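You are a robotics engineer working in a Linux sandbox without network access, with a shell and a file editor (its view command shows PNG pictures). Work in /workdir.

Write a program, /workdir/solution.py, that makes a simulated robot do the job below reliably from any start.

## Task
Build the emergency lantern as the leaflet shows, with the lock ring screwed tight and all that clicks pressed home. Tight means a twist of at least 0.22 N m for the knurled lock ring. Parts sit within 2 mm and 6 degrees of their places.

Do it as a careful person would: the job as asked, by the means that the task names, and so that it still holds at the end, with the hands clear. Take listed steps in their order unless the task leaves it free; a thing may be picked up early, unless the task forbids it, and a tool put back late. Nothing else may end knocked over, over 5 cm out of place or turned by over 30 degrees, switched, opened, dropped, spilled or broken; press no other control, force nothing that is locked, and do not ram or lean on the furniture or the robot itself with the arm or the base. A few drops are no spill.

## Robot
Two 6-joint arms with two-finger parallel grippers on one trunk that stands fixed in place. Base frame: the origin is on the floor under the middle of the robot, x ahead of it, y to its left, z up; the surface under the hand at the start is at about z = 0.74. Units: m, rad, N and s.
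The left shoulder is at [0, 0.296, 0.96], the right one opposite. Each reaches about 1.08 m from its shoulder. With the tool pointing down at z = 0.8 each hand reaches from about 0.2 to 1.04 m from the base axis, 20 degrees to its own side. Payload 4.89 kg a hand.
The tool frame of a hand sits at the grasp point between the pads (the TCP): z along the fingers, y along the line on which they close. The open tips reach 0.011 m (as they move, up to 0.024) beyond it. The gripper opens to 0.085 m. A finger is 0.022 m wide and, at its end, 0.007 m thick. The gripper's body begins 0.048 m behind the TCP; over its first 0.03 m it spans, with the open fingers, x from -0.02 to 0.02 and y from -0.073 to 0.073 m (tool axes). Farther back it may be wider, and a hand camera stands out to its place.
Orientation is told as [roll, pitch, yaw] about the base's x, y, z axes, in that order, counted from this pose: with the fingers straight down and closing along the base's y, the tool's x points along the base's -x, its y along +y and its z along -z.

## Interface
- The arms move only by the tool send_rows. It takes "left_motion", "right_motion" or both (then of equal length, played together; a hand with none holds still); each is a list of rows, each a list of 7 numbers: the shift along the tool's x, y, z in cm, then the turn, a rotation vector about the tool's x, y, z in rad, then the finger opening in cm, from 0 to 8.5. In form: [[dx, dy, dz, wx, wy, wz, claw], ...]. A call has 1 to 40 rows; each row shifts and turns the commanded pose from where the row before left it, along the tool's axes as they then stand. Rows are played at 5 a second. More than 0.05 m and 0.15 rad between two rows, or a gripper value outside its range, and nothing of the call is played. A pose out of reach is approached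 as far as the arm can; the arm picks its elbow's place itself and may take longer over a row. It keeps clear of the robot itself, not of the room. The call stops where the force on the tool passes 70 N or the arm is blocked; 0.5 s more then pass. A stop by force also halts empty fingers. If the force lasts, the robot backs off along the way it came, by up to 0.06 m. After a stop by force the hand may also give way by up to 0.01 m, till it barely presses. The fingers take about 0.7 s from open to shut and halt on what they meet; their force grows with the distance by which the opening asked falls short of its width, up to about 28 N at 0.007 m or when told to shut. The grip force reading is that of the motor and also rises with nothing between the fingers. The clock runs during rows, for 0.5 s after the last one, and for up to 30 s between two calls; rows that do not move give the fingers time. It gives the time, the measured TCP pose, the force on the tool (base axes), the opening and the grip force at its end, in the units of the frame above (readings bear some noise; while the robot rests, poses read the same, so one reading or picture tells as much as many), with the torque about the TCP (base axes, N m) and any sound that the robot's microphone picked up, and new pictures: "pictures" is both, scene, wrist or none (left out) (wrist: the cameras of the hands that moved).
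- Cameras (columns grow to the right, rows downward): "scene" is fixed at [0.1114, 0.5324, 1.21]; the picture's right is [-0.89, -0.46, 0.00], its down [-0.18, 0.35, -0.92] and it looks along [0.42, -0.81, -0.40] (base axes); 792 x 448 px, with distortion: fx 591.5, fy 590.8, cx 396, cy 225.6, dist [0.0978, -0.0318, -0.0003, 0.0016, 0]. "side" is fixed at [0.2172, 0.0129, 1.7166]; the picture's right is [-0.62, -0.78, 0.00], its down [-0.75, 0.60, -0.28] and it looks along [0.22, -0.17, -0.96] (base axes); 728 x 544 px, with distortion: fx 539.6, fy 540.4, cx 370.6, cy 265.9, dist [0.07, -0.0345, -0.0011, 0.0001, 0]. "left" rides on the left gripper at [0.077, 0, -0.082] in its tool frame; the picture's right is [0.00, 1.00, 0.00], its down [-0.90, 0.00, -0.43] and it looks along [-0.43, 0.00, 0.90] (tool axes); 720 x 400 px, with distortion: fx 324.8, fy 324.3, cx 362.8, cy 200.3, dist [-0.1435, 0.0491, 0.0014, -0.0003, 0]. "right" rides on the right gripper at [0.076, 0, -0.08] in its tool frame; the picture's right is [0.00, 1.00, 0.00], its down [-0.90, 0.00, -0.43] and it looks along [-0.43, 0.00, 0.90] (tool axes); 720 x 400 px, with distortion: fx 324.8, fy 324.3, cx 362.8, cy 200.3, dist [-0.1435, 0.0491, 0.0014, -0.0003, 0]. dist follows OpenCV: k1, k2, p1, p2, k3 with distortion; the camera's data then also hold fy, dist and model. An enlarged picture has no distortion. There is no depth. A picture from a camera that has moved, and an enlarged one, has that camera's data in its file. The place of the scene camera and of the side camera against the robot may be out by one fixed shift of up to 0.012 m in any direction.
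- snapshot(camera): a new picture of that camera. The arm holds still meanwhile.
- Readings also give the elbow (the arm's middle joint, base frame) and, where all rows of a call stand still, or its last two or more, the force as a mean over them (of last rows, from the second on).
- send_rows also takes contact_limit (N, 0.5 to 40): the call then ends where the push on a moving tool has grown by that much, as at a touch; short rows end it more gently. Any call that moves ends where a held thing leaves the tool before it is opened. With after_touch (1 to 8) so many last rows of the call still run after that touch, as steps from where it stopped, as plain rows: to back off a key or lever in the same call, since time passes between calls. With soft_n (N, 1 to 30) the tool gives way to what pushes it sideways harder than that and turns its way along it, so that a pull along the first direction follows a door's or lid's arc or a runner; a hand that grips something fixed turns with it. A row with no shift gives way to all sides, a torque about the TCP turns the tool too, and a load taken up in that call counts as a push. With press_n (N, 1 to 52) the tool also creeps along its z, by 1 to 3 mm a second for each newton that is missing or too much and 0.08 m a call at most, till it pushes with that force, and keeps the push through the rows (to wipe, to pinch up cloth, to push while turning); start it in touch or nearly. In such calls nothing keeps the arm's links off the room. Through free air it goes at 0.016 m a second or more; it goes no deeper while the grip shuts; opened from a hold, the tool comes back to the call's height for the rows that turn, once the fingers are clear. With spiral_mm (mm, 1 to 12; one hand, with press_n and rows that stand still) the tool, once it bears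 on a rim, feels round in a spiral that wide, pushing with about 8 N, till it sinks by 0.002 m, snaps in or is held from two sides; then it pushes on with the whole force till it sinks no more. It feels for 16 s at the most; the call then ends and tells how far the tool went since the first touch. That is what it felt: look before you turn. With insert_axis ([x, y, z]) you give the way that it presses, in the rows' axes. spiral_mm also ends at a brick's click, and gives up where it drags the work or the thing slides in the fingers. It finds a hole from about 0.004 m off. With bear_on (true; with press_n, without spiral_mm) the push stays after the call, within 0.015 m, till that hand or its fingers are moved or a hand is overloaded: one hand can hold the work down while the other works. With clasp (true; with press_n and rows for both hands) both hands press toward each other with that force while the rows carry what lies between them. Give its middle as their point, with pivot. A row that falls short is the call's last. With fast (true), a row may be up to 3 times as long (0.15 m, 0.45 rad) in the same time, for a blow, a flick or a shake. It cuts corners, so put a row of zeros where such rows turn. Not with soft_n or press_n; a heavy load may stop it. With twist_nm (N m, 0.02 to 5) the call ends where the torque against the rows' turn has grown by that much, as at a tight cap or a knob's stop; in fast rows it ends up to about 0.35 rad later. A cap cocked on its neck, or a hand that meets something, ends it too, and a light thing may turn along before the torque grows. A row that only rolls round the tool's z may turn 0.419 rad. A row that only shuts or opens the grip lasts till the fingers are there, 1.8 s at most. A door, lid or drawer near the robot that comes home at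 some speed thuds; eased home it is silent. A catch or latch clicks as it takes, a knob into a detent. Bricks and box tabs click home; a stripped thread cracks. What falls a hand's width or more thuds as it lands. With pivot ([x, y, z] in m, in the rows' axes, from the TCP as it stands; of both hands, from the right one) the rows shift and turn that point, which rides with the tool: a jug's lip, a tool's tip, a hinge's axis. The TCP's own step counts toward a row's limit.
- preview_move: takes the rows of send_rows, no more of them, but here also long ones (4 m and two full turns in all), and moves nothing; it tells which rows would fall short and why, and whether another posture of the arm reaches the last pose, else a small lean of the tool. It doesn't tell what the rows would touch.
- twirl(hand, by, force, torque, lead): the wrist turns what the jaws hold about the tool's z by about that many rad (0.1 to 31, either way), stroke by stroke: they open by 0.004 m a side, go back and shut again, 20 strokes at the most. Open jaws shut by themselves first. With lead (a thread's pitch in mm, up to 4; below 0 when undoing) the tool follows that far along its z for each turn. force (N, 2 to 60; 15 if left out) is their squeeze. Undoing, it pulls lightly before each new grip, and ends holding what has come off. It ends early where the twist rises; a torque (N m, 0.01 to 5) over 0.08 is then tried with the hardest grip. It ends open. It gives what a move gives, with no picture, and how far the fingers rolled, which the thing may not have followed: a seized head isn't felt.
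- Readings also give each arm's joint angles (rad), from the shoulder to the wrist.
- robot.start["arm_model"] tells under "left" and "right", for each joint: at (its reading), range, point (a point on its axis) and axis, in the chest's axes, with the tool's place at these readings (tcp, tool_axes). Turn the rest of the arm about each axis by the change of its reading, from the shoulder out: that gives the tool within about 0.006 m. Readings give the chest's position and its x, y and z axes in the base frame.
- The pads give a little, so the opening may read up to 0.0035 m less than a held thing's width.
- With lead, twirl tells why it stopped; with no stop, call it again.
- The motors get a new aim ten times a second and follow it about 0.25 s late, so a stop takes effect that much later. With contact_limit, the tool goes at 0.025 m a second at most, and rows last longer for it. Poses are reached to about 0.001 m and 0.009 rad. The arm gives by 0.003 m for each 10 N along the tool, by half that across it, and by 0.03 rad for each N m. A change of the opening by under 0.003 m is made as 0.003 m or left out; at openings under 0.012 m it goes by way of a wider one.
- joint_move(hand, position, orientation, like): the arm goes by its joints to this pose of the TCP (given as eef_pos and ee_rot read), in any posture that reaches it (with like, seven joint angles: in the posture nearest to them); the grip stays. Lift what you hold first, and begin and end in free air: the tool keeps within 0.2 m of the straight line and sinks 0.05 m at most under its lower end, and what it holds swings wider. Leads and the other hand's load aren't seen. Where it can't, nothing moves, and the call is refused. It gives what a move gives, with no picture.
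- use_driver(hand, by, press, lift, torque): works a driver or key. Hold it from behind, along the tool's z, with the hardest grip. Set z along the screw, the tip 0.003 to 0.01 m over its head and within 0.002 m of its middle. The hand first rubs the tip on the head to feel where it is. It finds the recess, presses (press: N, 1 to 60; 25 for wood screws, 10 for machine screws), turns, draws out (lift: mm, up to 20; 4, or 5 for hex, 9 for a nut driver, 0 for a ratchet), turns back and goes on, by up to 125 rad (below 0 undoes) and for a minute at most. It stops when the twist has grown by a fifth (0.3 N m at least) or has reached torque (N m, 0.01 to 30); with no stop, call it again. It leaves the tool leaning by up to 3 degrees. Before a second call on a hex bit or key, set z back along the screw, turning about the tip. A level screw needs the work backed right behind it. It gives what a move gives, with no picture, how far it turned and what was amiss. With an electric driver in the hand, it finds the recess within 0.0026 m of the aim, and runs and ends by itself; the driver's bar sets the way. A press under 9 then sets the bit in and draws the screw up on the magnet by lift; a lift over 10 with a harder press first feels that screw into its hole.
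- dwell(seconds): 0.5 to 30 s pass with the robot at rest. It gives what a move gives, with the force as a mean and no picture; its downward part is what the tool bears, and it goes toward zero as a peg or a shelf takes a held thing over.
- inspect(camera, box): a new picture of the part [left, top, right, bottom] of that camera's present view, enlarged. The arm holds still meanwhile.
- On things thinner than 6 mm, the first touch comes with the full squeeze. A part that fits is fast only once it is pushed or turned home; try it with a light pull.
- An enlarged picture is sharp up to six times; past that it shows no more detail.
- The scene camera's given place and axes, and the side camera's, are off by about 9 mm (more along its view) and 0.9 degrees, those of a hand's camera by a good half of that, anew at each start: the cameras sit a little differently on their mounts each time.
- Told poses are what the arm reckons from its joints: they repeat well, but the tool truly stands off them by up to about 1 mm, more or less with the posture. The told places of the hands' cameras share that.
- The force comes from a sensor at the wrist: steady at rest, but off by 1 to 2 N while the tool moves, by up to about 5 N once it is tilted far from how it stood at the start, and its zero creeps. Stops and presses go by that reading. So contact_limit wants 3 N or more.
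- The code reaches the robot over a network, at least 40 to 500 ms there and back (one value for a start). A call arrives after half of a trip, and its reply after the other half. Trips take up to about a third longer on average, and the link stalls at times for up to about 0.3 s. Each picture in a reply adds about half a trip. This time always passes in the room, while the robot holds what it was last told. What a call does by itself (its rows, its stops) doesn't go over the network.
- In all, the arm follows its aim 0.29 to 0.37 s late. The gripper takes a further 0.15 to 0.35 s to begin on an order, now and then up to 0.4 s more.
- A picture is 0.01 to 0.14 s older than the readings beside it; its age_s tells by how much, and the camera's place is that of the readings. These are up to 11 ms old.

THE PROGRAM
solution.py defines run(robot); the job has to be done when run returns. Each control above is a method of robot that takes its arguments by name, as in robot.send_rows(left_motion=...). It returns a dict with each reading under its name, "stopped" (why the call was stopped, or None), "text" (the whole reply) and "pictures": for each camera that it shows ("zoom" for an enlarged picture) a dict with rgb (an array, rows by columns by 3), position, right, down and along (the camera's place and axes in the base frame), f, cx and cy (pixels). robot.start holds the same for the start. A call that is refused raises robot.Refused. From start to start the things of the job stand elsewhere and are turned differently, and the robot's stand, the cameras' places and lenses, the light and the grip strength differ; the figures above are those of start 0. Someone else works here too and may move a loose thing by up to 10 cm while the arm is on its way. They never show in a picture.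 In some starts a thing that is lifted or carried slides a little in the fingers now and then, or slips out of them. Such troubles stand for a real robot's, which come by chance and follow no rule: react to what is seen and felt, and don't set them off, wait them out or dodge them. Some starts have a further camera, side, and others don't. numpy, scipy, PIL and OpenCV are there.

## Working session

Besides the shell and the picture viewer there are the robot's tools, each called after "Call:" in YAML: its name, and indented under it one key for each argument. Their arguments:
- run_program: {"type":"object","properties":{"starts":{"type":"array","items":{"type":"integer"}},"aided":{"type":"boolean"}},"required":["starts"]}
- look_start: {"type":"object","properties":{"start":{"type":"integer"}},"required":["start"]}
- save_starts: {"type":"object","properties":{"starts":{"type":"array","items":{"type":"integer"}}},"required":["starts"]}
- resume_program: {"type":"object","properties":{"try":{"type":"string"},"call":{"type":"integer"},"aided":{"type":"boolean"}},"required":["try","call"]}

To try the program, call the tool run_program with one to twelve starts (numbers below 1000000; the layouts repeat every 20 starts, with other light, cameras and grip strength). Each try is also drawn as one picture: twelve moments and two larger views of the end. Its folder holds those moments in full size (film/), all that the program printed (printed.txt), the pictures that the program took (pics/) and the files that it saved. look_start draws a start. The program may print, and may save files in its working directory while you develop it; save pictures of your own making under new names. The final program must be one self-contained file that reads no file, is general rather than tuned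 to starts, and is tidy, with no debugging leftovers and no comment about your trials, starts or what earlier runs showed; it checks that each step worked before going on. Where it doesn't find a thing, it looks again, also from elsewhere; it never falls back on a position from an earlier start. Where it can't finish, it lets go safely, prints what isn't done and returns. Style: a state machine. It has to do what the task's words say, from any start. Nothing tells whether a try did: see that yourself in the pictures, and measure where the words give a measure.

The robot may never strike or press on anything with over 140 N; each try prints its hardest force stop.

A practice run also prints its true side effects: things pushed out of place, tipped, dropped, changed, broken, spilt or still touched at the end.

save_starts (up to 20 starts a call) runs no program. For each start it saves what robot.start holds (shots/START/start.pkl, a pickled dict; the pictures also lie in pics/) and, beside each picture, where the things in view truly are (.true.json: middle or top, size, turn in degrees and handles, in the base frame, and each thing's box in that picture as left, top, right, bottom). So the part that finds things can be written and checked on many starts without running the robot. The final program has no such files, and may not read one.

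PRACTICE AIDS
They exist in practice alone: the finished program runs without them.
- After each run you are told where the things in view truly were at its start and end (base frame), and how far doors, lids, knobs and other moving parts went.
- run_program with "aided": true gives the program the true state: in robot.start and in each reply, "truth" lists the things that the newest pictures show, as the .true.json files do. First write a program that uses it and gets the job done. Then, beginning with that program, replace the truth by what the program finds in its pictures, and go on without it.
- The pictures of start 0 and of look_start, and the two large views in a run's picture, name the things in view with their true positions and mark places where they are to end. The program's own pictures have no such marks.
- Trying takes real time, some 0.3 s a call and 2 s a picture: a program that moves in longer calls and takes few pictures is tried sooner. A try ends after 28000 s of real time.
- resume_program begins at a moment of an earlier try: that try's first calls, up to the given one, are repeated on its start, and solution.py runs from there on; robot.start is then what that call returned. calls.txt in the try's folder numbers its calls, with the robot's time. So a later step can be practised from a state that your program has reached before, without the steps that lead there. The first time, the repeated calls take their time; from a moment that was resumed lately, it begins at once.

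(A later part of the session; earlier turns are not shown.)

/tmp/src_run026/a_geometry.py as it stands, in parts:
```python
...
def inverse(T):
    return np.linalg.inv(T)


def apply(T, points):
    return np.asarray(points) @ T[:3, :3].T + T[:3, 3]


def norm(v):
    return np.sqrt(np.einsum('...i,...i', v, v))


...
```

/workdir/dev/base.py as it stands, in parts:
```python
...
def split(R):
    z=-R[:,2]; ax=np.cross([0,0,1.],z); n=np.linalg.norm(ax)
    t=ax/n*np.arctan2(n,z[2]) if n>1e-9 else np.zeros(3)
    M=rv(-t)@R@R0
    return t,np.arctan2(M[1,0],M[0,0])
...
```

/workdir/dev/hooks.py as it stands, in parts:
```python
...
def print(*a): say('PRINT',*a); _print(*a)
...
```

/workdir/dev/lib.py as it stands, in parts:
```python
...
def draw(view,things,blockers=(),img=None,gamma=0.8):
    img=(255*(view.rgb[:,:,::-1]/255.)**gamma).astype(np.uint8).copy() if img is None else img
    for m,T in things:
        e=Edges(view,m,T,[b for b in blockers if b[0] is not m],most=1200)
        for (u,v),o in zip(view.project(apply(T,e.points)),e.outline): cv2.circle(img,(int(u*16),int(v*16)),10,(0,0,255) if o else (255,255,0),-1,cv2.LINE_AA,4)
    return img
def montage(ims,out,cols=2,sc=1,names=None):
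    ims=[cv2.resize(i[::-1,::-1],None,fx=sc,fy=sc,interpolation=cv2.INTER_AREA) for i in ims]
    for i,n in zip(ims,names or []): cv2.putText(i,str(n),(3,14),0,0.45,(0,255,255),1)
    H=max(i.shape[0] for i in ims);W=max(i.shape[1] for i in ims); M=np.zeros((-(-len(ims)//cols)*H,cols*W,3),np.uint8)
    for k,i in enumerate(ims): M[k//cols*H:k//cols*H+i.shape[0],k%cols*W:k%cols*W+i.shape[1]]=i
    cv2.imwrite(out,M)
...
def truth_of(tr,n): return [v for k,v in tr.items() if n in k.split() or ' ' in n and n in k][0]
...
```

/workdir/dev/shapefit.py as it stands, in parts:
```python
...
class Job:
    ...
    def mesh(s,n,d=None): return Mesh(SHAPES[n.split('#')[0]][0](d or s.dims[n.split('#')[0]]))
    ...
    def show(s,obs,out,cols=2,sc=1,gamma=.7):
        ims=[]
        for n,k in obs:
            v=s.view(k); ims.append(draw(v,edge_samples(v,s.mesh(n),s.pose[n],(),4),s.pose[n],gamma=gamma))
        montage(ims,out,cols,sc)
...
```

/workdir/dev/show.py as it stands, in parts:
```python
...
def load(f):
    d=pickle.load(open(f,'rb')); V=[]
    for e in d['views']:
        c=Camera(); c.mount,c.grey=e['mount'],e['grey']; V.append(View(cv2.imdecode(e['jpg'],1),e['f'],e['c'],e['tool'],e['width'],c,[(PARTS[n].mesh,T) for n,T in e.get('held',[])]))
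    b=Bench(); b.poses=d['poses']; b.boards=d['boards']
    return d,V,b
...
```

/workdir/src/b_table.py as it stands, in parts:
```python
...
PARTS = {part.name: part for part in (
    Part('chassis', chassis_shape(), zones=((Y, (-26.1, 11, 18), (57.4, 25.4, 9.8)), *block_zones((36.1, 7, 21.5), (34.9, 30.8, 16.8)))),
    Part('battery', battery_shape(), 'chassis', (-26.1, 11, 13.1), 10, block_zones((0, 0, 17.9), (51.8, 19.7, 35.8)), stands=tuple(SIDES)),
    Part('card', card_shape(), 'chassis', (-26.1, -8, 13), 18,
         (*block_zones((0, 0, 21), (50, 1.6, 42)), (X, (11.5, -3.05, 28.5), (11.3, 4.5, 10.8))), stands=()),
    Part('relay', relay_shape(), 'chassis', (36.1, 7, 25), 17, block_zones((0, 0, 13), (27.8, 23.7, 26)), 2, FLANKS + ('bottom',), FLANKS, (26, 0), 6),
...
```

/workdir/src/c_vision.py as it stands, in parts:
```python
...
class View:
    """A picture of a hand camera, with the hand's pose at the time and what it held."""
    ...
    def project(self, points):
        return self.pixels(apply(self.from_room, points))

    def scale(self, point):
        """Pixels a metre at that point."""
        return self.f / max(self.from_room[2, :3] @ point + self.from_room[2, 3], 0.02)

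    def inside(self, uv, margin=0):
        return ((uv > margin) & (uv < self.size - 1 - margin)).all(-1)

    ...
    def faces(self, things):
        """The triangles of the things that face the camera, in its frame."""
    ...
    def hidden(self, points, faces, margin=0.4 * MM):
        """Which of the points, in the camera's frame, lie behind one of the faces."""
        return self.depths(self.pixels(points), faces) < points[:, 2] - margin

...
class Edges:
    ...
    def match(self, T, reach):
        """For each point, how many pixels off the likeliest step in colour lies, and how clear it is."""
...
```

```bash
cd /workdir; cat dev/show.py dev/lib.py; ls runs/027_start40 | head -80; ls runs/027_start40/pics | wc -l
```

```text
"""show.py out.png files... : overlays of logged fits (red = fitted), cropped round the part"""
exec(open('/workdir/dev/lib.py').read())
def load(f):
    d=pickle.load(open(f,'rb')); V=[]
    for e in d['views']:
        c=Camera(); c.mount,c.grey=e['mount'],e['grey']; V.append(View(cv2.imdecode(e['jpg'],1),e['f'],e['c'],e['tool'],e['width'],c,[(PARTS[n].mesh,T) for n,T in e.get('held',[])]))
    b=Bench(); b.poses=d['poses']; b.boards=d['boards']
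    return d,V,b
if __name__=='__main__':
    ims=[];names=[]; opt=dict(a.split('=') for a in sys.argv[2:] if '=' in a)
    for f in [a for a in sys.argv[2:] if '=' not in a]:
        d,V,b=load(f)
        for v in V[:int(opt.get('n',9))]:
            im=draw(v,[] if 'raw' in opt else [(PARTS[d['name']].mesh,d[opt.get('T','T')])],[*v.hand,*([] if '_grip_' in f else b.things(d['name']))],gamma=float(opt.get('g',.7)))
            c=int(opt.get('crop',110)); ims.append(im[:,c:720-c]); names.append(os.path.basename(f)[:-4])
    montage(ims,sys.argv[1],int(opt.get('cols',3)),float(opt.get('sc',.8)),names)
"""dev helper: loads the src modules and survey logs"""
import glob,pickle,sys,os,time
os.environ.setdefault('OMP_NUM_THREADS','1'); os.environ.setdefault('OPENBLAS_NUM_THREADS','1')
for f in sorted(glob.glob('/workdir/src/*.py')): exec(compile(open(f).read(),f,'exec'))
cv2.setNumThreads(1)
np.set_printoptions(suppress=True,linewidth=200,precision=2)
def survey(s):
    L,tr=pickle.load(open(glob.glob(f'/workdir/runs/00[678]_start{s}/log.pkl')[0],'rb'))
    cams={h:Camera() for h in('left','right')}
    return [View(e['rgb'],e['f'],e['c'],e['tool'],e['width'],cams[e['h']]) for e in L],cams,tr
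def draw(view,things,blockers=(),img=None,gamma=0.8):
    img=(255*(view.rgb[:,:,::-1]/255.)**gamma).astype(np.uint8).copy() if img is None else img
    for m,T in things:
        e=Edges(view,m,T,[b for b in blockers if b[0] is not m],most=1200)
        for (u,v),o in zip(view.project(apply(T,e.points)),e.outline): cv2.circle(img,(int(u*16),int(v*16)),10,(0,0,255) if o else (255,255,0),-1,cv2.LINE_AA,4)
    return img
def montage(ims,out,cols=2,sc=1,names=None):
    ims=[cv2.resize(i[::-1,::-1],None,fx=sc,fy=sc,interpolation=cv2.INTER_AREA) for i in ims]
    for i,n in zip(ims,names or []): cv2.putText(i,str(n),(3,14),0,0.45,(0,255,255),1)
    H=max(i.shape[0] for i in ims);W=max(i.shape[1] for i in ims); M=np.zeros((-(-len(ims)//cols)*H,cols*W,3),np.uint8)
    for k,i in enumerate(ims): M[k//cols*H:k//cols*H+i.shape[0],k%cols*W:k%cols*W+i.shape[1]]=i
    cv2.imwrite(out,M)
def tw(T): return np.r_[T[:3,3],turn_vector(T[:3,:3])]*1000
def calibrated(s):
    V,cams,tr=survey(s); cache=f'/tmp/cal{s}.pkl'
    if os.path.exists(cache):
        for h,(m,g) in pickle.load(open(cache,'rb')).items(): cams[h].mount,cams[h].grey=m,g
        return renew(V),cams,tr
    for h,k in(('left',0),('right',4)):
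        cams[h].balance(V[k+3].rgb)
        q=cams[h].calibrate(V[k:k+3])
        if q<.7: print('poor calibration',s,h,q)
    pickle.dump({h:(c.mount,c.grey) for h,c in cams.items()},open(cache,'wb'))
    return renew(V),cams,tr
def truth_of(tr,n): return [v for k,v in tr.items() if n in k.split() or ' ' in n and n in k][0]
def crops(V,part,T,others=(),n=3,px=260,extra=None):
    out=[]; c=apply(T,part.mesh.middle)
    for v in V:
        uv=v.project(c)
        if v.inside(uv,10) and len(out)<n and not v.hidden(apply(inverse(v.pose),c)[None],v.faces(v.hand))[0]:
            r=part.mesh.radius*v.scale(c)*1.25; k=px/(2*r)
            w=View(cv2.warpAffine(v.rgb,np.array([[k,0,px/2-k*uv[0]],[0,k,px/2-k*uv[1]]]),(px,px),flags=cv2.INTER_CUBIC),v.f*k,(v.centre-uv)*k+px/2,v.tool,.085,v.camera)
            w.hand=v.hand; out.append(draw(w,[(part.mesh,T)],[*v.hand,*others],gamma=.7))
    return out+[np.zeros((px,px,3),np.uint8)]*(n-len(out))
def truth_pose(tr,n):
    t=truth_of(tr,n); T=pose(t['centre'])@spin(np.radians(t['yaw']))@pose(-PARTS[n].mesh.middle)
    if n=='deck': T[2,3]=t['foot_top_z'][1]-.0272
    return T
def detail(S,T):
    m=S.part.mesh; vs=S.showing(T); return np.round([*edge_support(m,T,vs,S.blockers),tone_support(m,T,vs,S.blockers)],2)

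def renew(V):
    for v in V: v.pose=v.tool@v.camera.mount; v.from_room=inverse(v.pose); v.maps={}
    return V

def state(f):
    """loads a pickled Job offline; the arms stand at their aimed poses"""
    class L: pass
    link=L(); link.reply={}; link.clicks=0
    class U(pickle.Unpickler):
        def persistent_load(self,p): return PARTS[p[1]] if p[0]=='part' else link if p[0]=='link' else None
    def rev(o,memo):
        if id(o) in memo: return memo[id(o)]
        if type(o) is dict and '__cls' in o:
            n=memo[id(o)]=object.__new__(globals()[o['__cls']]); n.__dict__.update({k:rev(v,memo) for k,v in o.items() if k!='__cls'}); return n
        if type(o) in(list,tuple): n=memo[id(o)]=type(o)(rev(v,memo) for v in o); return n
        return o
    job=rev(U(open(f,'rb')).load()[0],{})
    for a in job.shop.arms: place(a,a.aimed)
    return job
def place(a,T):
    a.aimed=T; a.link.reply.update({f'{a.name}_eef_pos':T[:3,3],f'{a.name}_ee_rot':Rotation.from_matrix(T[:3,:3]@TOOL_DOWN).as_euler('xyz'),f'{a.name}_width':a.opening})
def note(*a): pass
calls.txt
film
film.png
log.txt
pics
printed.txt
s0000_calibrate.pkl
s0010_survey.pkl
solution.py
v0039_locate_reflector.pkl
v0041_refit_reflector.pkl
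v0045_taken_reflector.pkl
v0048_grip_reflector.pkl
v0059_find_reflector.pkl
v0065_locate_reflector.pkl
v0072_locate_shell.pkl
v0074_refit_shell.pkl
v0087_locate_diode.pkl
v0089_refit_diode.pkl
v0093_taken_diode.pkl
v0096_grip_diode.pkl
v0107_find_diode.pkl
v0107_find_relay.pkl
v0116_find_diode.pkl
v0125_find_diode.pkl
v0135_find_diode.pkl
v0144_locate_knob.pkl
v0146_refit_knob.pkl
v0150_taken_knob.pkl
v0153_grip_knob.pkl
v0164_find_diode.pkl
v0164_find_knob.pkl
v0170_locate_knob.pkl
v0176_locate_card.pkl
v0178_refit_card.pkl
v0182_taken_card.pkl
v0185_grip_card.pkl
v0196_find_card.pkl
v0196_find_diode.pkl
v0202_locate_card.pkl
v0208_locate_battery.pkl
v0210_refit_battery.pkl
v0215_taken_battery.pkl
v0218_grip_battery.pkl
v0229_find_battery.pkl
v0229_find_diode.pkl
v0235_locate_battery.pkl
v0242_locate_deck.pkl
v0244_refit_deck.pkl
v0248_taken_deck.pkl
v0251_grip_deck.pkl
v0262_find_deck.pkl
v0262_find_diode.pkl
v0262_find_reflector.pkl
v0268_locate_deck.pkl
v0275_locate_dome.pkl
v0277_refit_dome.pkl
v0283_taken_dome.pkl
v0286_grip_dome.pkl
v0297_find_diode.pkl
v0297_find_dome.pkl
v0306_find_diode.pkl
v0306_find_dome.pkl
v0315_find_diode.pkl
v0315_find_dome.pkl
v0325_find_diode.pkl
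v0325_find_dome.pkl
v0334_locate_ring.pkl
v0336_refit_ring.pkl
v0340_taken_ring.pkl
v0343_grip_ring.pkl
v0354_find_card.pkl
v0354_find_diode.pkl
v0354_find_dome.pkl
v0354_find_ring.pkl
v0360_locate_ring.pkl
v0367_locate_handle.pkl
v0369_refit_handle.pkl
v0373_taken_handle.pkl
v0376_grip_handle.pkl
682
```

```bash
cd /workdir; for s in 23 28 31 34; do echo "-- $s"; grep -n -B7 -A3 -E "PRINT.*not where" runs/026_start$s/log.txt | cut -c1-150 | head -30; done
```

```text
-- 23
300-[368] taken diode 0.00  terr [0 0 1] tilt 0/0 yaw -162/-80.0
301-[371] imprint 0.82 0.82 0.0px [0. 0. 0.] 0.0
302-[371] grip diode 0.81 moved [-0.2 0 -0.1 0 -0.2 0] terr [0 0 1] tilt 0/0 yaw -162/-80.0
303-[371] held diode 0.00  terr [0 0 1] tilt 0/0 yaw -162/-80.0
304-[371] == insert diode clock 833 real 1045 cpu 84 rss 338
305-[371] shown [ 47 119  54 126  48 103  44  93 125  98  74  53 143]
306-[372]    >> stopped in row 4 (right hand): the held thing left the tool; the commanded pose is now the measured one
307:[372] PRINT insert: the diode is not where it was
308-[372] == recover diode clock 836 real 1049 cpu 84 rss 338
309-[374] == find diode clock 840 real 1053 cpu 84 rss 338
310-[383] find diode 0.59  terr [-1 2 -1] tilt 176/147 yaw 0/64.0
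-- 28
46-[72] taken battery 0.00  terr [1 0 0] tilt 0/0 yaw 71/71.0
47-[75] imprint 0.71 0.71 0.0px [0. 0. 0.] 0.0
48-[75] grip battery 0.71 moved [0 -0.1 0 -0.1 -0.3 0.1] terr [1 -1 0] tilt 0/0 yaw 71/71.0
49-[75] held battery 0.00  terr [1 -1 0] tilt 0/0 yaw 71/71.0
50-[75] == insert battery clock 147 real 231 cpu 33 rss 306
51-[75] shown [115  71  19  48 200  57  47  55 204  54  50  54  73]
52-[76]    >> stopped in row 10 (right hand): the held thing left the tool; the commanded pose is now the measured one
53:[76] PRINT insert: the battery is not where it was
54-[76] == recover battery clock 151 real 236 cpu 33 rss 306
55-[78] == find battery clock 155 real 240 cpu 33 rss 306
56-[87] find battery 0.65  terr [0 0 1] tilt 90/90 yaw 80/81.0
-- 31
71-[100] plan left fit cost 1.7 w 2 gap 7/4 tilt 15/15 grip [-18.7  -0.   63.4]
72-[102] refit card 0.84 moved [-0.2 0.2 0 0 0 0.1] terr [0 1 1] tilt 2/2 yaw -90/-90.0
73-[102] outline 0.93
74-[105] reach off [0.1 0 0.1] [0.1 -0.1 0] F [0 1 0] w 15.2 
75-[106] closed off [0.1 0 0.1] [0.1 -0.1 0] F [0 1 1] w 1.6 
76-[107] taken card 0.00  terr [0 0 1] tilt 2/2 yaw -90/-90.0
77-[108]    >> stopped in row 9 (left hand): the held thing left the tool; the commanded pose is now the measured one
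78:[108] PRINT pick: the card is not where it was
79-[108] == recover card clock 242 real 356 cpu 37 rss 310
80-[110] == find card clock 246 real 359 cpu 37 rss 310
81-[120] find card 0.41  terr [-1 0 0] tilt 3/3 yaw -91/-90.0
--
252-[332] closed off [0.1 0 0.2] [-0.1 0.1 0.1] F [0 1 1] w 30.8 
253-[333] taken jack 0.00  terr [1 0 1] tilt 90/90 yaw 174/-6.0
254-[336] imprint 0.80 0.80 0.0px [0. 0. 0.] 0.0
255-[336] grip jack 0.61 moved [-0.1 0 0 0 -0.1 -0.1] terr [0 0 1] tilt 90/90 yaw 174/-6.0
256-[336] held jack 0.00  terr [0 0 1] tilt 90/90 yaw 174/-6.0
257-[336] == set_down jack clock 778 real 985 cpu 89 rss 348
258-[337]    >> stopped in row 30 (left hand): the held thing left the tool; the commanded pose is now the measured one
259:[337] PRINT set_down: the jack is not where it was
260-[337] == recover jack clock 787 real 995 cpu 89 rss 348
261-[339] == find jack clock 791 real 998 cpu 89 rss 348
262-[348] find jack 0.70  terr [0 0 -1] tilt 1/180 yaw -47/133.0
--
369-[504] lantern shell 0.17  terr [-1 -1 2] tilt 2/0 yaw 1/1.0
370-[513] lantern shell 0.08  terr [2 0 3] tilt 5/0 yaw -178/1.0
371-[522] lantern shell 0.23  terr [-2 -10 5] tilt 4/0 yaw -168/1.0
372-[522] refit shell 0.14 moved [0.5 0.4 -0.2 0 0 0.5] terr [-2 -9 -1] tilt 0/0 yaw 12/1.0
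373-[522] outline 0.45
374-[522] == examine deck clock 1151 real 1475 cpu 117 rss 348
-- 34
174-[214] closed off [0.2 0 0.3] [0.2 0 0] F [3 0 1] w 31.1 
175-[215] taken rocker 0.00  terr [0 0 1] tilt 90/90 yaw 25/24.0
176-[218] imprint 0.79 0.79 0.0px [0. 0. 0.] 0.0
177-[218] grip rocker 0.65 moved [-0.6 0 -0.2 0 -0.2 0] terr [0 0 0] tilt 90/90 yaw 25/24.0
178-[218] held rocker 0.00  terr [0 0 0] tilt 90/90 yaw 25/24.0
179-[218] == set_down rocker clock 453 real 593 cpu 53 rss 305
180-[219]    >> stopped in row 18 (right hand): the held thing left the tool; the commanded pose is now the measured one
181:[219] PRINT set_down: the rocker is not where it was
182-[219] == recover rocker clock 458 real 600 cpu 53 rss 305
183-[221] == find rocker clock 462 real 603 cpu 53 rss 305
184-[231] find rocker 0.36  terr [-6 2 -2] tilt 88/90 yaw 166/-105.0
185-[241] find rocker 0.08  terr [-47 -399 11] tilt 92/90 yaw -117/-105.0
186-[250] find rocker 0.16  terr [-353 -307 23] tilt 89/90 yaw 115/-105.0
187-[259] find rocker 0.47  terr [-13 4 14] tilt 176/90 yaw -122/-105.0
188-[259] == locate rocker clock 519 real 670 cpu 65 rss 305
189-[266] locate rocker 0.16  terr [-10 1 10] tilt 11/90 yaw 75/-105.0
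190:[266] PRINT locate: the rocker is not where it was
191-[266] == recover rocker clock 539 real 691 cpu 70 rss 305
192-[266] == find rocker clock 539 real 691 cpu 70 rss 305
193-[275] find rocker 0.75  terr [0 0 0] tilt 90/90 yaw 75/-105.0
--
223-[321] == set_down rocker clock 654 real 825 cpu 86 rss 305
224-[323] imprint 0.08 0.31 11.5px [ 8.   0.  -6.9] 0.6
225-[323] grip rocker 0.40 moved [0 0.2 0 0 0 0] terr [-11 0 3] tilt 1/0 yaw 90/90.0
226-[323] held rocker 0.00  terr [-11 0 3] tilt 1/0 yaw 90/90.0
227-[326] down off [-0.4 0.1 2.1] [-0.1 -0.1 0.2] F [0 2 2] w 30.8 TOUCH
228-[328] == locate rocker clock 672 real 848 cpu 87 rss 305
229-[334] locate rocker 0.20  terr [-7 0 -7] tilt 0/0 yaw 98/90.0
230:[334] PRINT locate: the rocker is not where it was
231-[334] == recover rocker clock 688 real 866 cpu 89 rss 305
```

```bash
cd /workdir; cat > /tmp/t40.py <<'E'
"""list of first finds after a drop: file, score, error"""
exec(open('/workdir/dev/show.py').read().split("if __name__")[0])
import re
cases=[]
for run in sorted(glob.glob('/workdir/runs/027_start*')):
    L=open(run+'/log.txt').read().split('\n'); cur=None
    for l in L:
        m=re.match(r'\[(\d+)\] (DROP|plan \w+ shift)\s*(\w*)',l)
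        if m and m[2]=='DROP': cur=m[3]
        m=re.match(r'\[(\d+)\] find (\w+) ([\d.]+)\s*(.*)',l)
        if m and m[2]==cur:
            f=f'{run}/v{int(m[1]):04d}_find_{cur}.pkl'; d=pickle.load(open(f,'rb')); t=truth_of(d['truth'],cur)
            cases.append((cur,f,float(m[3]),m[4],t)); cur=None
pickle.dump(cases,open('/tmp/cases.pkl','wb'))
for n,f,s,txt,t in sorted(cases,key=lambda c:c[0]):
    m=re.match(r'terr \[(.*)\] tilt (\d+)/(\d+)',txt)
    ok=m and norm(np.array(m[1].split(),float))<4 and abs(int(m[2])-int(m[3]))<12 and s>.4
    if not ok: print(n,f[23:31],s,txt,t['centre'])
print(len(cases))
E
python3 /tmp/t40.py | cut -c1-120
```

```text
battery 42/v0226 0.36 terr [1 0 -1] tilt 100/100 yaw 170/174.0 [0.566, -0.327, 0.753]
battery 43/v0092 0.29 terr [0 -1 2] tilt 94/163 yaw -145/-178.0 [0.5, -0.226, 0.765]
battery 46/v0146 0.0  [0.44, -0.059, 0.01]
battery 48/v0059 0.69 terr [0 0 0] tilt 0/180 yaw -26/154.0 [0.495, -0.172, 0.758]
battery 57/v0585 0.0  [0.465, -0.208, 0.75]
battery 58/v0503 0.24 terr [-6 -2 12] tilt 10/56 yaw 101/-80.0 [0.674, -0.067, 0.757]
card 40/v0196 0.45 terr [1 -2 -7] tilt 80/90 yaw -3/-177.0 [0.563, -0.082, 0.749]
card 46/v0203 0.37 terr [-1 1 -1] tilt 92/90 yaw -176/-176.0 [0.642, -0.032, 0.749]
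card 57/v0147 0.12 terr [8 5 25] tilt 93/90 yaw -50/-95.0 [0.497, -0.169, 0.743]
chassis 46/v0114 0.59 terr [-3 -2 2] tilt 2/3 yaw -85/-85.0 [0.601, -0.182, 0.759]
chassis 50/v0532 0.03 terr [28 -7 0] tilt 1/126 yaw -101/110.0 [0.586, -0.153, 0.759]
chassis 55/v0595 0.12 terr [13 -3 -50] tilt 167/2 yaw 176/2.0 [0.47, -0.25, 0.812]
chassis 56/v0610 0.45 terr [0 -1 -4] tilt 4/0 yaw 10/8.0 [0.638, -0.263, 0.761]
chassis 59/v0437 0.25 terr [21 -5 -32] tilt 176/46 yaw 12/16.0 [0.64, 0.034, 0.797]
deck 42/v0490 0.53 terr [2 6 -15] tilt 159/19 yaw -53/-53.0 [0.631, -0.127, 0.771]
deck 55/v0412 0.12 terr [1 7 -7] tilt 172/168 yaw -166/-1.0 [0.502, -0.165, 0.763]
deck 56/v0643 0.04 terr [12 31 40] tilt 93/20 yaw -63/-126.0 [0.659, -0.199, 0.774]
deck 59/v0192 0.26 terr [8 -50 -23] tilt 171/13 yaw -84/-81.0 [0.585, -0.214, 0.775]
diode 40/v0107 0.19 terr [443 277 748] tilt 74/0 yaw -99/-156.0 [0.253, -0.335, 0.013]
diode 41/v0231 0.37 terr [-2 1 0] tilt 91/90 yaw -44/136.0 [0.606, -0.015, 0.763]
diode 43/v0345 0.31 terr [-3 2 12] tilt 97/146 yaw -105/-109.0 [0.506, -0.22, 0.754]
diode 46/v0674 0.35 terr [-2 5 2] tilt 89/90 yaw -169/6.0 [0.723, -0.128, 0.757]
diode 48/v0159 0.46 terr [1 -2 -3] tilt 3/15 yaw -176/-172.0 [0.586, -0.048, 0.756]
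diode 50/v0424 0.44 terr [4 -2 2] tilt 75/90 yaw -117/-100.0 [0.606, -0.11, 0.757]
diode 57/v0532 0.32 terr [-1 -1 0] tilt 95/90 yaw -15/-15.0 [0.627, -0.009, 0.763]
dome 40/v0297 0.16 terr [18 50 5] tilt 13/93 yaw 178/52.0 [0.495, -0.163, 0.762]
dome 43/v0398 0.25 terr [-50 16 3] tilt 6/129 yaw 178/120.0 [0.502, -0.303, 0.77]
dome 55/v0307 0.21 terr [326 456 743] tilt 88/93 yaw -12/-12.0 [-0.011, -0.472, 0.022]
fuse 40/v0444 0.37 terr [0 0 0] tilt 94/91 yaw 11/2.0 [0.529, -0.188, 0.749]
fuse 42/v0283 0.0  [0.488, -0.079, 0.017]
fuse 55/v0361 0.0  [0.305, -0.442, 0.744]
fuse 56/v0092 0.0  [0.635, -0.13, 0.017]
fuse 58/v0306 0.0  [0.76, -0.054, 0.748]
fuse 59/v0059 0.39 terr [0 0 0] tilt 180/180 yaw 36/37.0 [0.627, -0.126, 0.757]
handle 40/v0387 0.1 terr [-40 -676 792] tilt 89/89 yaw -3/-54.0 [0.313, 0.357, 0.007]
handle 41/v0501 0.06 terr [54 1 48] tilt 87/98 yaw -29/177.0 [0.563, -0.065, 0.761]
handle 42/v0136 0.27 terr [-12 -1 -4] tilt 178/160 yaw 96/-84.0 [0.621, -0.026, 0.794]
handle 48/v0365 0.0  [0.166, -0.175, 0.046]
handle 50/v0338 0.18 terr [-8 20 -4] tilt 89/90 yaw 67/157.0 [0.819, -0.35, 0.748]
handle 55/v0059 0.11 terr [-7 -56 9] tilt 172/74 yaw 154/-118.0 [0.518, -0.084, 0.782]
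handle 57/v0262 0.09 terr [58 41 6] tilt 89/14 yaw -54/-120.0 [0.568, -0.164, 0.803]
handle 59/v0101 0.25 terr [-34 8 42] tilt 169/89 yaw 75/-106.0 [0.523, -0.149, 0.747]
jack 40/v0494 0.15 terr [-37 45 -6] tilt 107/44 yaw -111/76.0 [0.535, -0.151, 0.755]
jack 46/v0532 0.59 terr [0 0 0] tilt 1/90 yaw -81/-47.0 [0.598, -0.03, 0.761]
relay 40/v0585 0.08 terr [222 -184 600] tilt 93/90 yaw 90/-67.0 [0.06, 0.089, 0.152]
relay 57/v0477 0.26 terr [-2 1 -1] tilt 106/118 yaw 177/158.0 [0.684, -0.182, 0.761]
ring 41/v0558 0.17 terr [-58 119 11] tilt 100/34 yaw 37/38.0 [0.62, -0.144, 0.761]
ring 42/v0338 0.34 terr [0 -1 -5] tilt 16/28 yaw -173/13.0 [0.555, -0.264, 0.759]
ring 56/v0214 0.55 terr [0 0 -4] tilt 177/173 yaw -8/52.0 [0.813, -0.063, 0.75]
ring 57/v0207 0.18 terr [-10 -10 10] tilt 74/141 yaw 119/125.0 [0.684, -0.18, 0.762]
ring 58/v0434 0.2 terr [43 40 3] tilt 99/6 yaw 69/-85.0 [0.849, -0.165, 0.774]
rocker 43/v0289 0.39 terr [-1 -3 -4] tilt 94/90 yaw -6/-5.0 [0.504, -0.259, 0.75]
rocker 46/v0423 0.59 terr [-1 0 -2] tilt 1/180 yaw -2/178.0 [0.668, -0.02, 0.764]
rocker 50/v0459 0.28 terr [-20 -2 2] tilt 12/90 yaw 174/87.0 [0.523, -0.174, 0.755]
rocker 56/v0149 0.59 terr [0 -1 0] tilt 1/90 yaw -121/-30.0 [0.676, -0.263, 0.761]
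rocker 57/v0091 0.0  [0.719, -0.164, 0.766]
rocker 59/v0641 0.24 terr [30 -173 -4] tilt 90/91 yaw -14/-169.0 [0.445, -0.015, 0.749]
shell 55/v0545 0.16 terr [9 116 0] tilt 86/14 yaw -172/-63.0 [0.488, -0.27, 0.775]
shell 58/v0647 0.0  [0.7, -0.129, 0.79]
145
```

```bash
cd /workdir; grep -E "\] locate " runs/027_start*/log.txt | python3 -c "
import sys,re
import numpy as np
n=0
for l in sys.stdin:
    m=re.match(r'runs/027_start(\d+)/log.txt:\[(\d+)\] locate (\w+) ([-\d.]+)\s*terr \[(.*)\] tilt (\d+)/(\d+) yaw (.*)/(.*)',l)
    if not m: print(l.strip()); continue
    n+=1
    e=np.array(m[5].split(),float); dy=(float(m[8])-float(m[9])+180)%360-180
    yawbad=m[3] in('battery','card','jack','rocker','chassis','deck','shell') and abs(dy)>8 and abs(int(m[7])-90)>20
    if np.linalg.norm(e)>2.5 or abs(int(m[6])-int(m[7]))>5 or float(m[4])<.45 or yawbad: print(m[3],m[1],m[2],m[4],e,m[6],m[7],m[8],m[9])
print(n)
" | sort | cut -c1-100
```

```text
337
battery 42 241 0.74 [-1.  1.  1.] 80 100 -6 174.0
battery 46 174 0.03 [  0.   0. 748.] 0 90 146 -17.0
battery 58 518 0.26 [3. 1. 0.] 90 56 100 -80.0
chassis 43 525 0.44 [ 0.  0. -2.] 178 178 49 -131.0
deck 40 242 0.73 [0. 1. 3.] 0 0 -90 -90.0
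deck 40 268 0.77 [0. 0. 3.] 0 0 -97 -97.0
deck 41 366 0.76 [-1.  1.  3.] 3 3 -60 -60.0
deck 42 496 0.22 [-2.  3. -4.] 153 19 -53 -53.0
deck 48 306 0.83 [ 0. -1.  3.] 0 0 -80 -80.0
deck 50 120 0.71 [1. 0. 3.] 3 3 -98 -98.0
deck 50 93 0.75 [0. 0. 3.] 0 0 -90 -90.0
deck 57 65 0.77 [ 0. -1.  3.] 3 3 -50 -50.0
deck 58 528 0.75 [0. 0. 3.] 0 0 -90 -90.0
deck 58 554 0.78 [0. 0. 3.] 5 5 -129 -129.0
deck 59 171 0.81 [-1.  0.  3.] 0 0 -91 -91.0
diode 42 531 0.08 [ 24. -63.   6.] 0 0 180 146.0
diode 43 369 0.27 [1. 2. 3.] 100 146 -84 -109.0
diode 50 430 0.37 [ 3. -1.  0.] 107 90 -109 -100.0
diode 57 556 0.19 [0. 1. 0.] 137 90 -53 -15.0
dome 43 422 0.25 [-1. -1.  1.] 23 129 -170 120.0
dome 55 316 0.03 [  0.   0. 741.] 90 93 66 -12.0
dome 56 296 0.42 [0. 0. 0.] 160 160 -179 -70.0
fuse 55 325 0.03 [-76.  31.   0.] 90 90 -91 157.0
handle 50 362 0.23 [0. 1. 0.] 90 90 157 157.0
jack 46 538 0.73 [-1.  0.  1.] 0 90 -81 -47.0
jack 48 452 0.65 [0. 0. 0.] 0 180 -91 89.0
jack 57 450 0.75 [-1.  0.  0.] 0 180 91 -89.0
jack 58 404 0.44 [0. 0. 0.] 90 90 79 79.0
jack 59 525 0.63 [ 0. -1.  0.] 0 180 -0 180.0
ring 42 353 0.05 [ 1.  0. 10.] 90 28 -81 13.0
ring 59 579 0.26 [ 0. -6. -5.] 90 90 180 90.0
rocker 46 429 0.72 [0. 0. 0.] 0 180 -2 178.0
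rocker 48 507 0.77 [0. 0. 0.] 0 180 -46 135.0
rocker 50 474 0.66 [0. 0. 1.] 0 90 177 87.0
rocker 56 155 0.66 [0. 0. 1.] 0 90 -120 -30.0
rocker 59 621 0.49 [ 4. -1. -1.] 14 27 -87 -91.0
```

```bash
cd /workdir; cat > dev/truecrop.py <<'E'
"""truecrop.py out.png S/vNNNN... : crops round the true centre, with the logged fit"""
exec(open('/workdir/dev/show.py').read().split("if __name__")[0])
ims=[];names=[]; opt=dict(a.split('=') for a in sys.argv[2:] if '=' in a); n=int(opt.get('n',3)); px=int(opt.get('px',230))
for a in [a for a in sys.argv[2:] if '=' not in a]:
    s,v=a.split('/'); f=sorted(glob.glob(f"/workdir/runs/{opt.get('run','027')}_start{s}/{v}*.pkl"))[0]
    d,V,b=load(f); part=PARTS[d['name']]; c=np.array(truth_of(d['truth'],part.name)['centre']); out=[]
    for v in V:
        uv=v.project(c)
        if v.inside(uv,10) and len(out)<n and not v.hidden(apply(inverse(v.pose),c)[None],v.faces(v.hand))[0]:
            r=part.mesh.radius*v.scale(c)*1.3; k=px/(2*r)
            w=View(cv2.warpAffine(v.rgb,np.array([[k,0,px/2-k*uv[0]],[0,k,px/2-k*uv[1]]]),(px,px),flags=cv2.INTER_CUBIC),v.f*k,(v.centre-uv)*k+px/2,v.tool,.085,v.camera)
            out.append(draw(w,[(part.mesh,d['T'])] if d['T'] is not None and 'raw' not in opt else [],[],gamma=.7))
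    ims+=out+[np.zeros((px,px,3),np.uint8)]*(n-len(out)); names+=[a]+['']*(n-1)
montage(ims,sys.argv[1],int(opt.get('cols',6)),1,names)
E
python3 dev/truecrop.py /tmp/a.png 50/v0362_loc 59/v0101_find_h 41/v0501_find_h 57/v0585_find_b 57/v0147_find_c 40/v0297_find_dome 58/v0306_find_f 57/v0091_find_ro 59/v0641_find_ro 46/v0674_find_di raw=1
```

```text
(no output)
```

View /tmp/a.png

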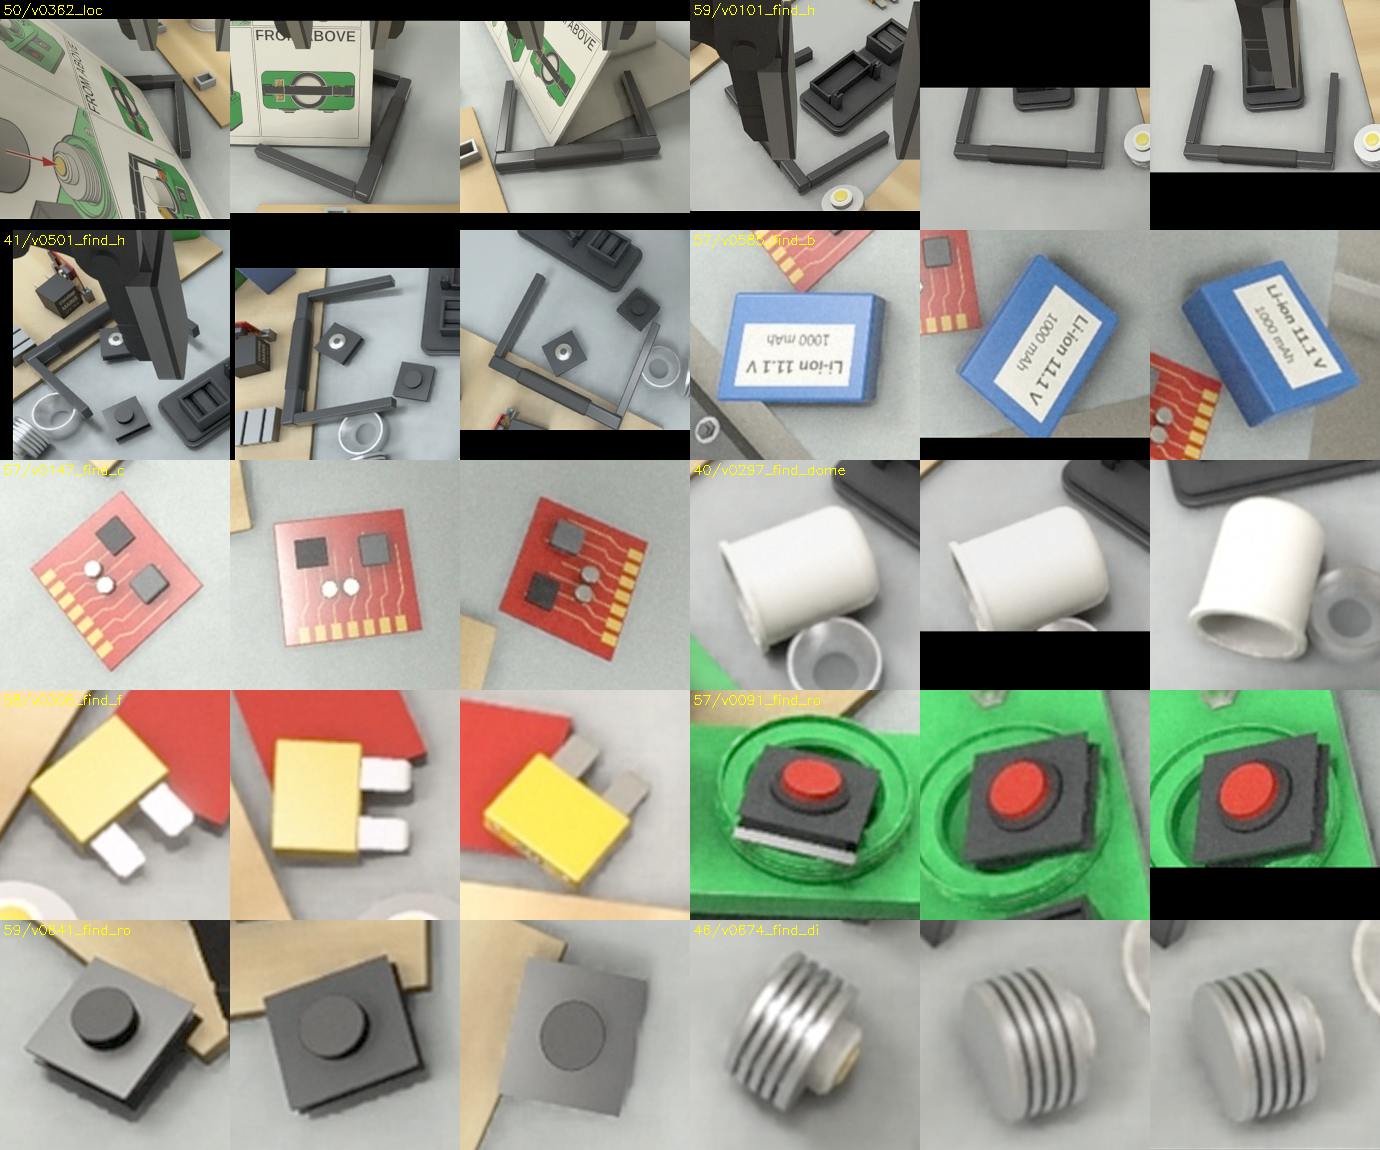

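```bash
cd /workdir; python3 dev/truecrop.py /tmp/a.png 48/v0452_loc 57/v0450_loc 46/v0429_loc 48/v0507_loc 46/v0538_loc 56/v0155_loc raw=1 px=300 cols=6 n=3; grep -hE "locate (jack|rocker)" runs/027_start{41,50,55,40,42}/log.txt | cut -c1-100 | head -40
```

```text
[74] locate jack 0.83  terr [-1 1 0] tilt 0/0 yaw -79/-79.0
[100] locate jack 0.68  terr [-1 1 -1] tilt 90/90 yaw -115/-115.0
[121] locate jack 0.77  terr [-1 1 0] tilt 0/0 yaw 0/0.0
[440] locate rocker 0.87  terr [0 0 1] tilt 0/0 yaw -135/-135.0
[467] locate rocker 0.74  terr [-1 1 0] tilt 90/90 yaw -110/70.0
[39] locate jack 0.68  terr [0 0 1] tilt 0/0 yaw 45/45.0
[65] locate jack 0.67  terr [0 0 1] tilt 90/90 yaw 18/18.0
[86] locate jack 0.71  terr [1 0 1] tilt 0/0 yaw 1/1.0
[439] locate rocker 0.77  terr [0 0 1] tilt 0/0 yaw 163/163.0
[474] locate rocker 0.66  terr [0 0 1] tilt 0/90 yaw 177/87.0
[95] locate jack 0.76  terr [0 0 1] tilt 0/0 yaw 24/24.0
[122] locate jack 0.53  terr [0 0 0] tilt 89/89 yaw -66/-66.0
[146] locate jack 0.70  terr [0 0 0] tilt 90/90 yaw 45/45.0
[169] locate jack 0.75  terr [0 1 0] tilt 0/0 yaw -0/0.0
[176] locate rocker 0.88  terr [0 0 1] tilt 0/0 yaw 4/4.0
[203] locate rocker 0.68  terr [0 1 1] tilt 90/90 yaw 143/142.0
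[224] locate rocker 0.79  terr [0 0 0] tilt 90/90 yaw 90/90.0
[246] locate rocker 0.90  terr [0 0 1] tilt 0/0 yaw -0/0.0
[474] locate jack 0.69  terr [0 0 1] tilt 0/0 yaw 76/76.0
[623] locate rocker 0.75  terr [0 0 1] tilt 0/0 yaw 109/109.0
[649] locate rocker 0.57  terr [0 1 1] tilt 90/90 yaw 47/47.0
[670] locate rocker 0.76  terr [0 1 1] tilt 90/90 yaw 90/90.0
[694] locate rocker 0.83  terr [0 0 1] tilt 0/0 yaw 1/1.0
[395] locate rocker 0.85  terr [0 0 0] tilt 0/0 yaw -90/-90.0
[421] locate rocker 0.71  terr [0 1 1] tilt 90/90 yaw -123/-123.0
[442] locate rocker 0.79  terr [0 1 1] tilt 90/90 yaw -90/-90.0
[463] locate rocker 0.80  terr [0 0 0] tilt 0/0 yaw 1/0.0
```

View /tmp/a.png

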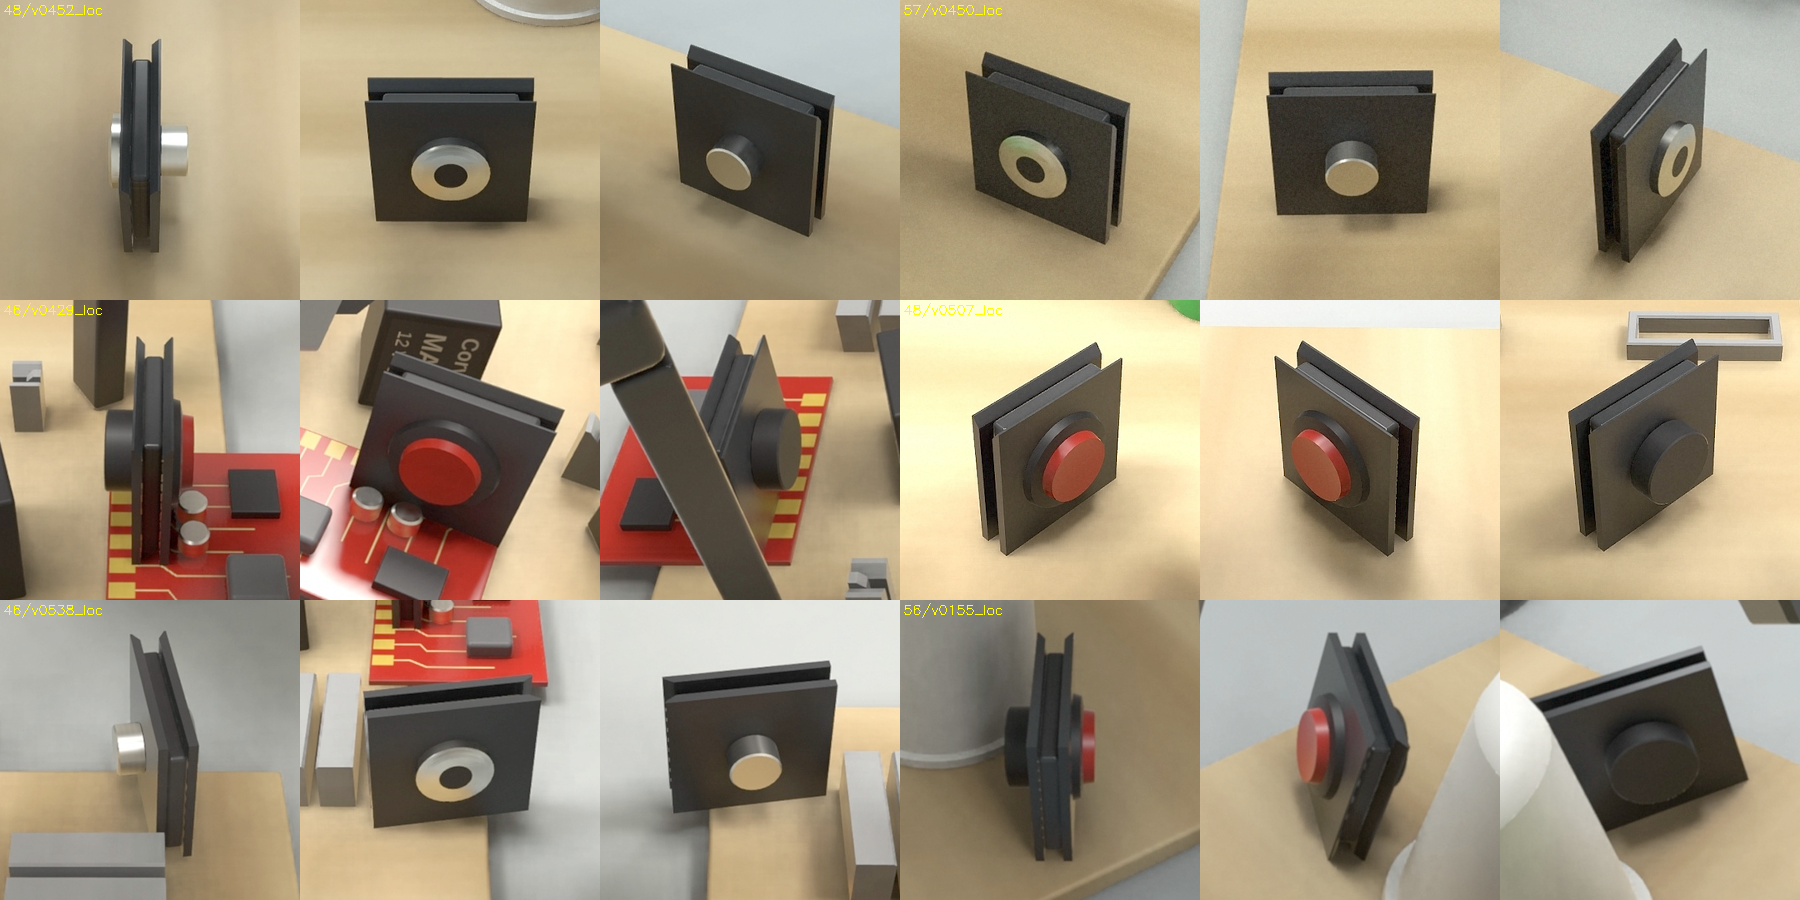

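```bash
cd /workdir; python3 dev/truecrop.py /tmp/a.png 40/v0474_loc 42/v0395_loc 55/v0246_loc 48/v0452_loc 55/v0224_loc 55/v0146_loc raw=1 px=330 cols=6 n=3
```

```text
(no output)
```

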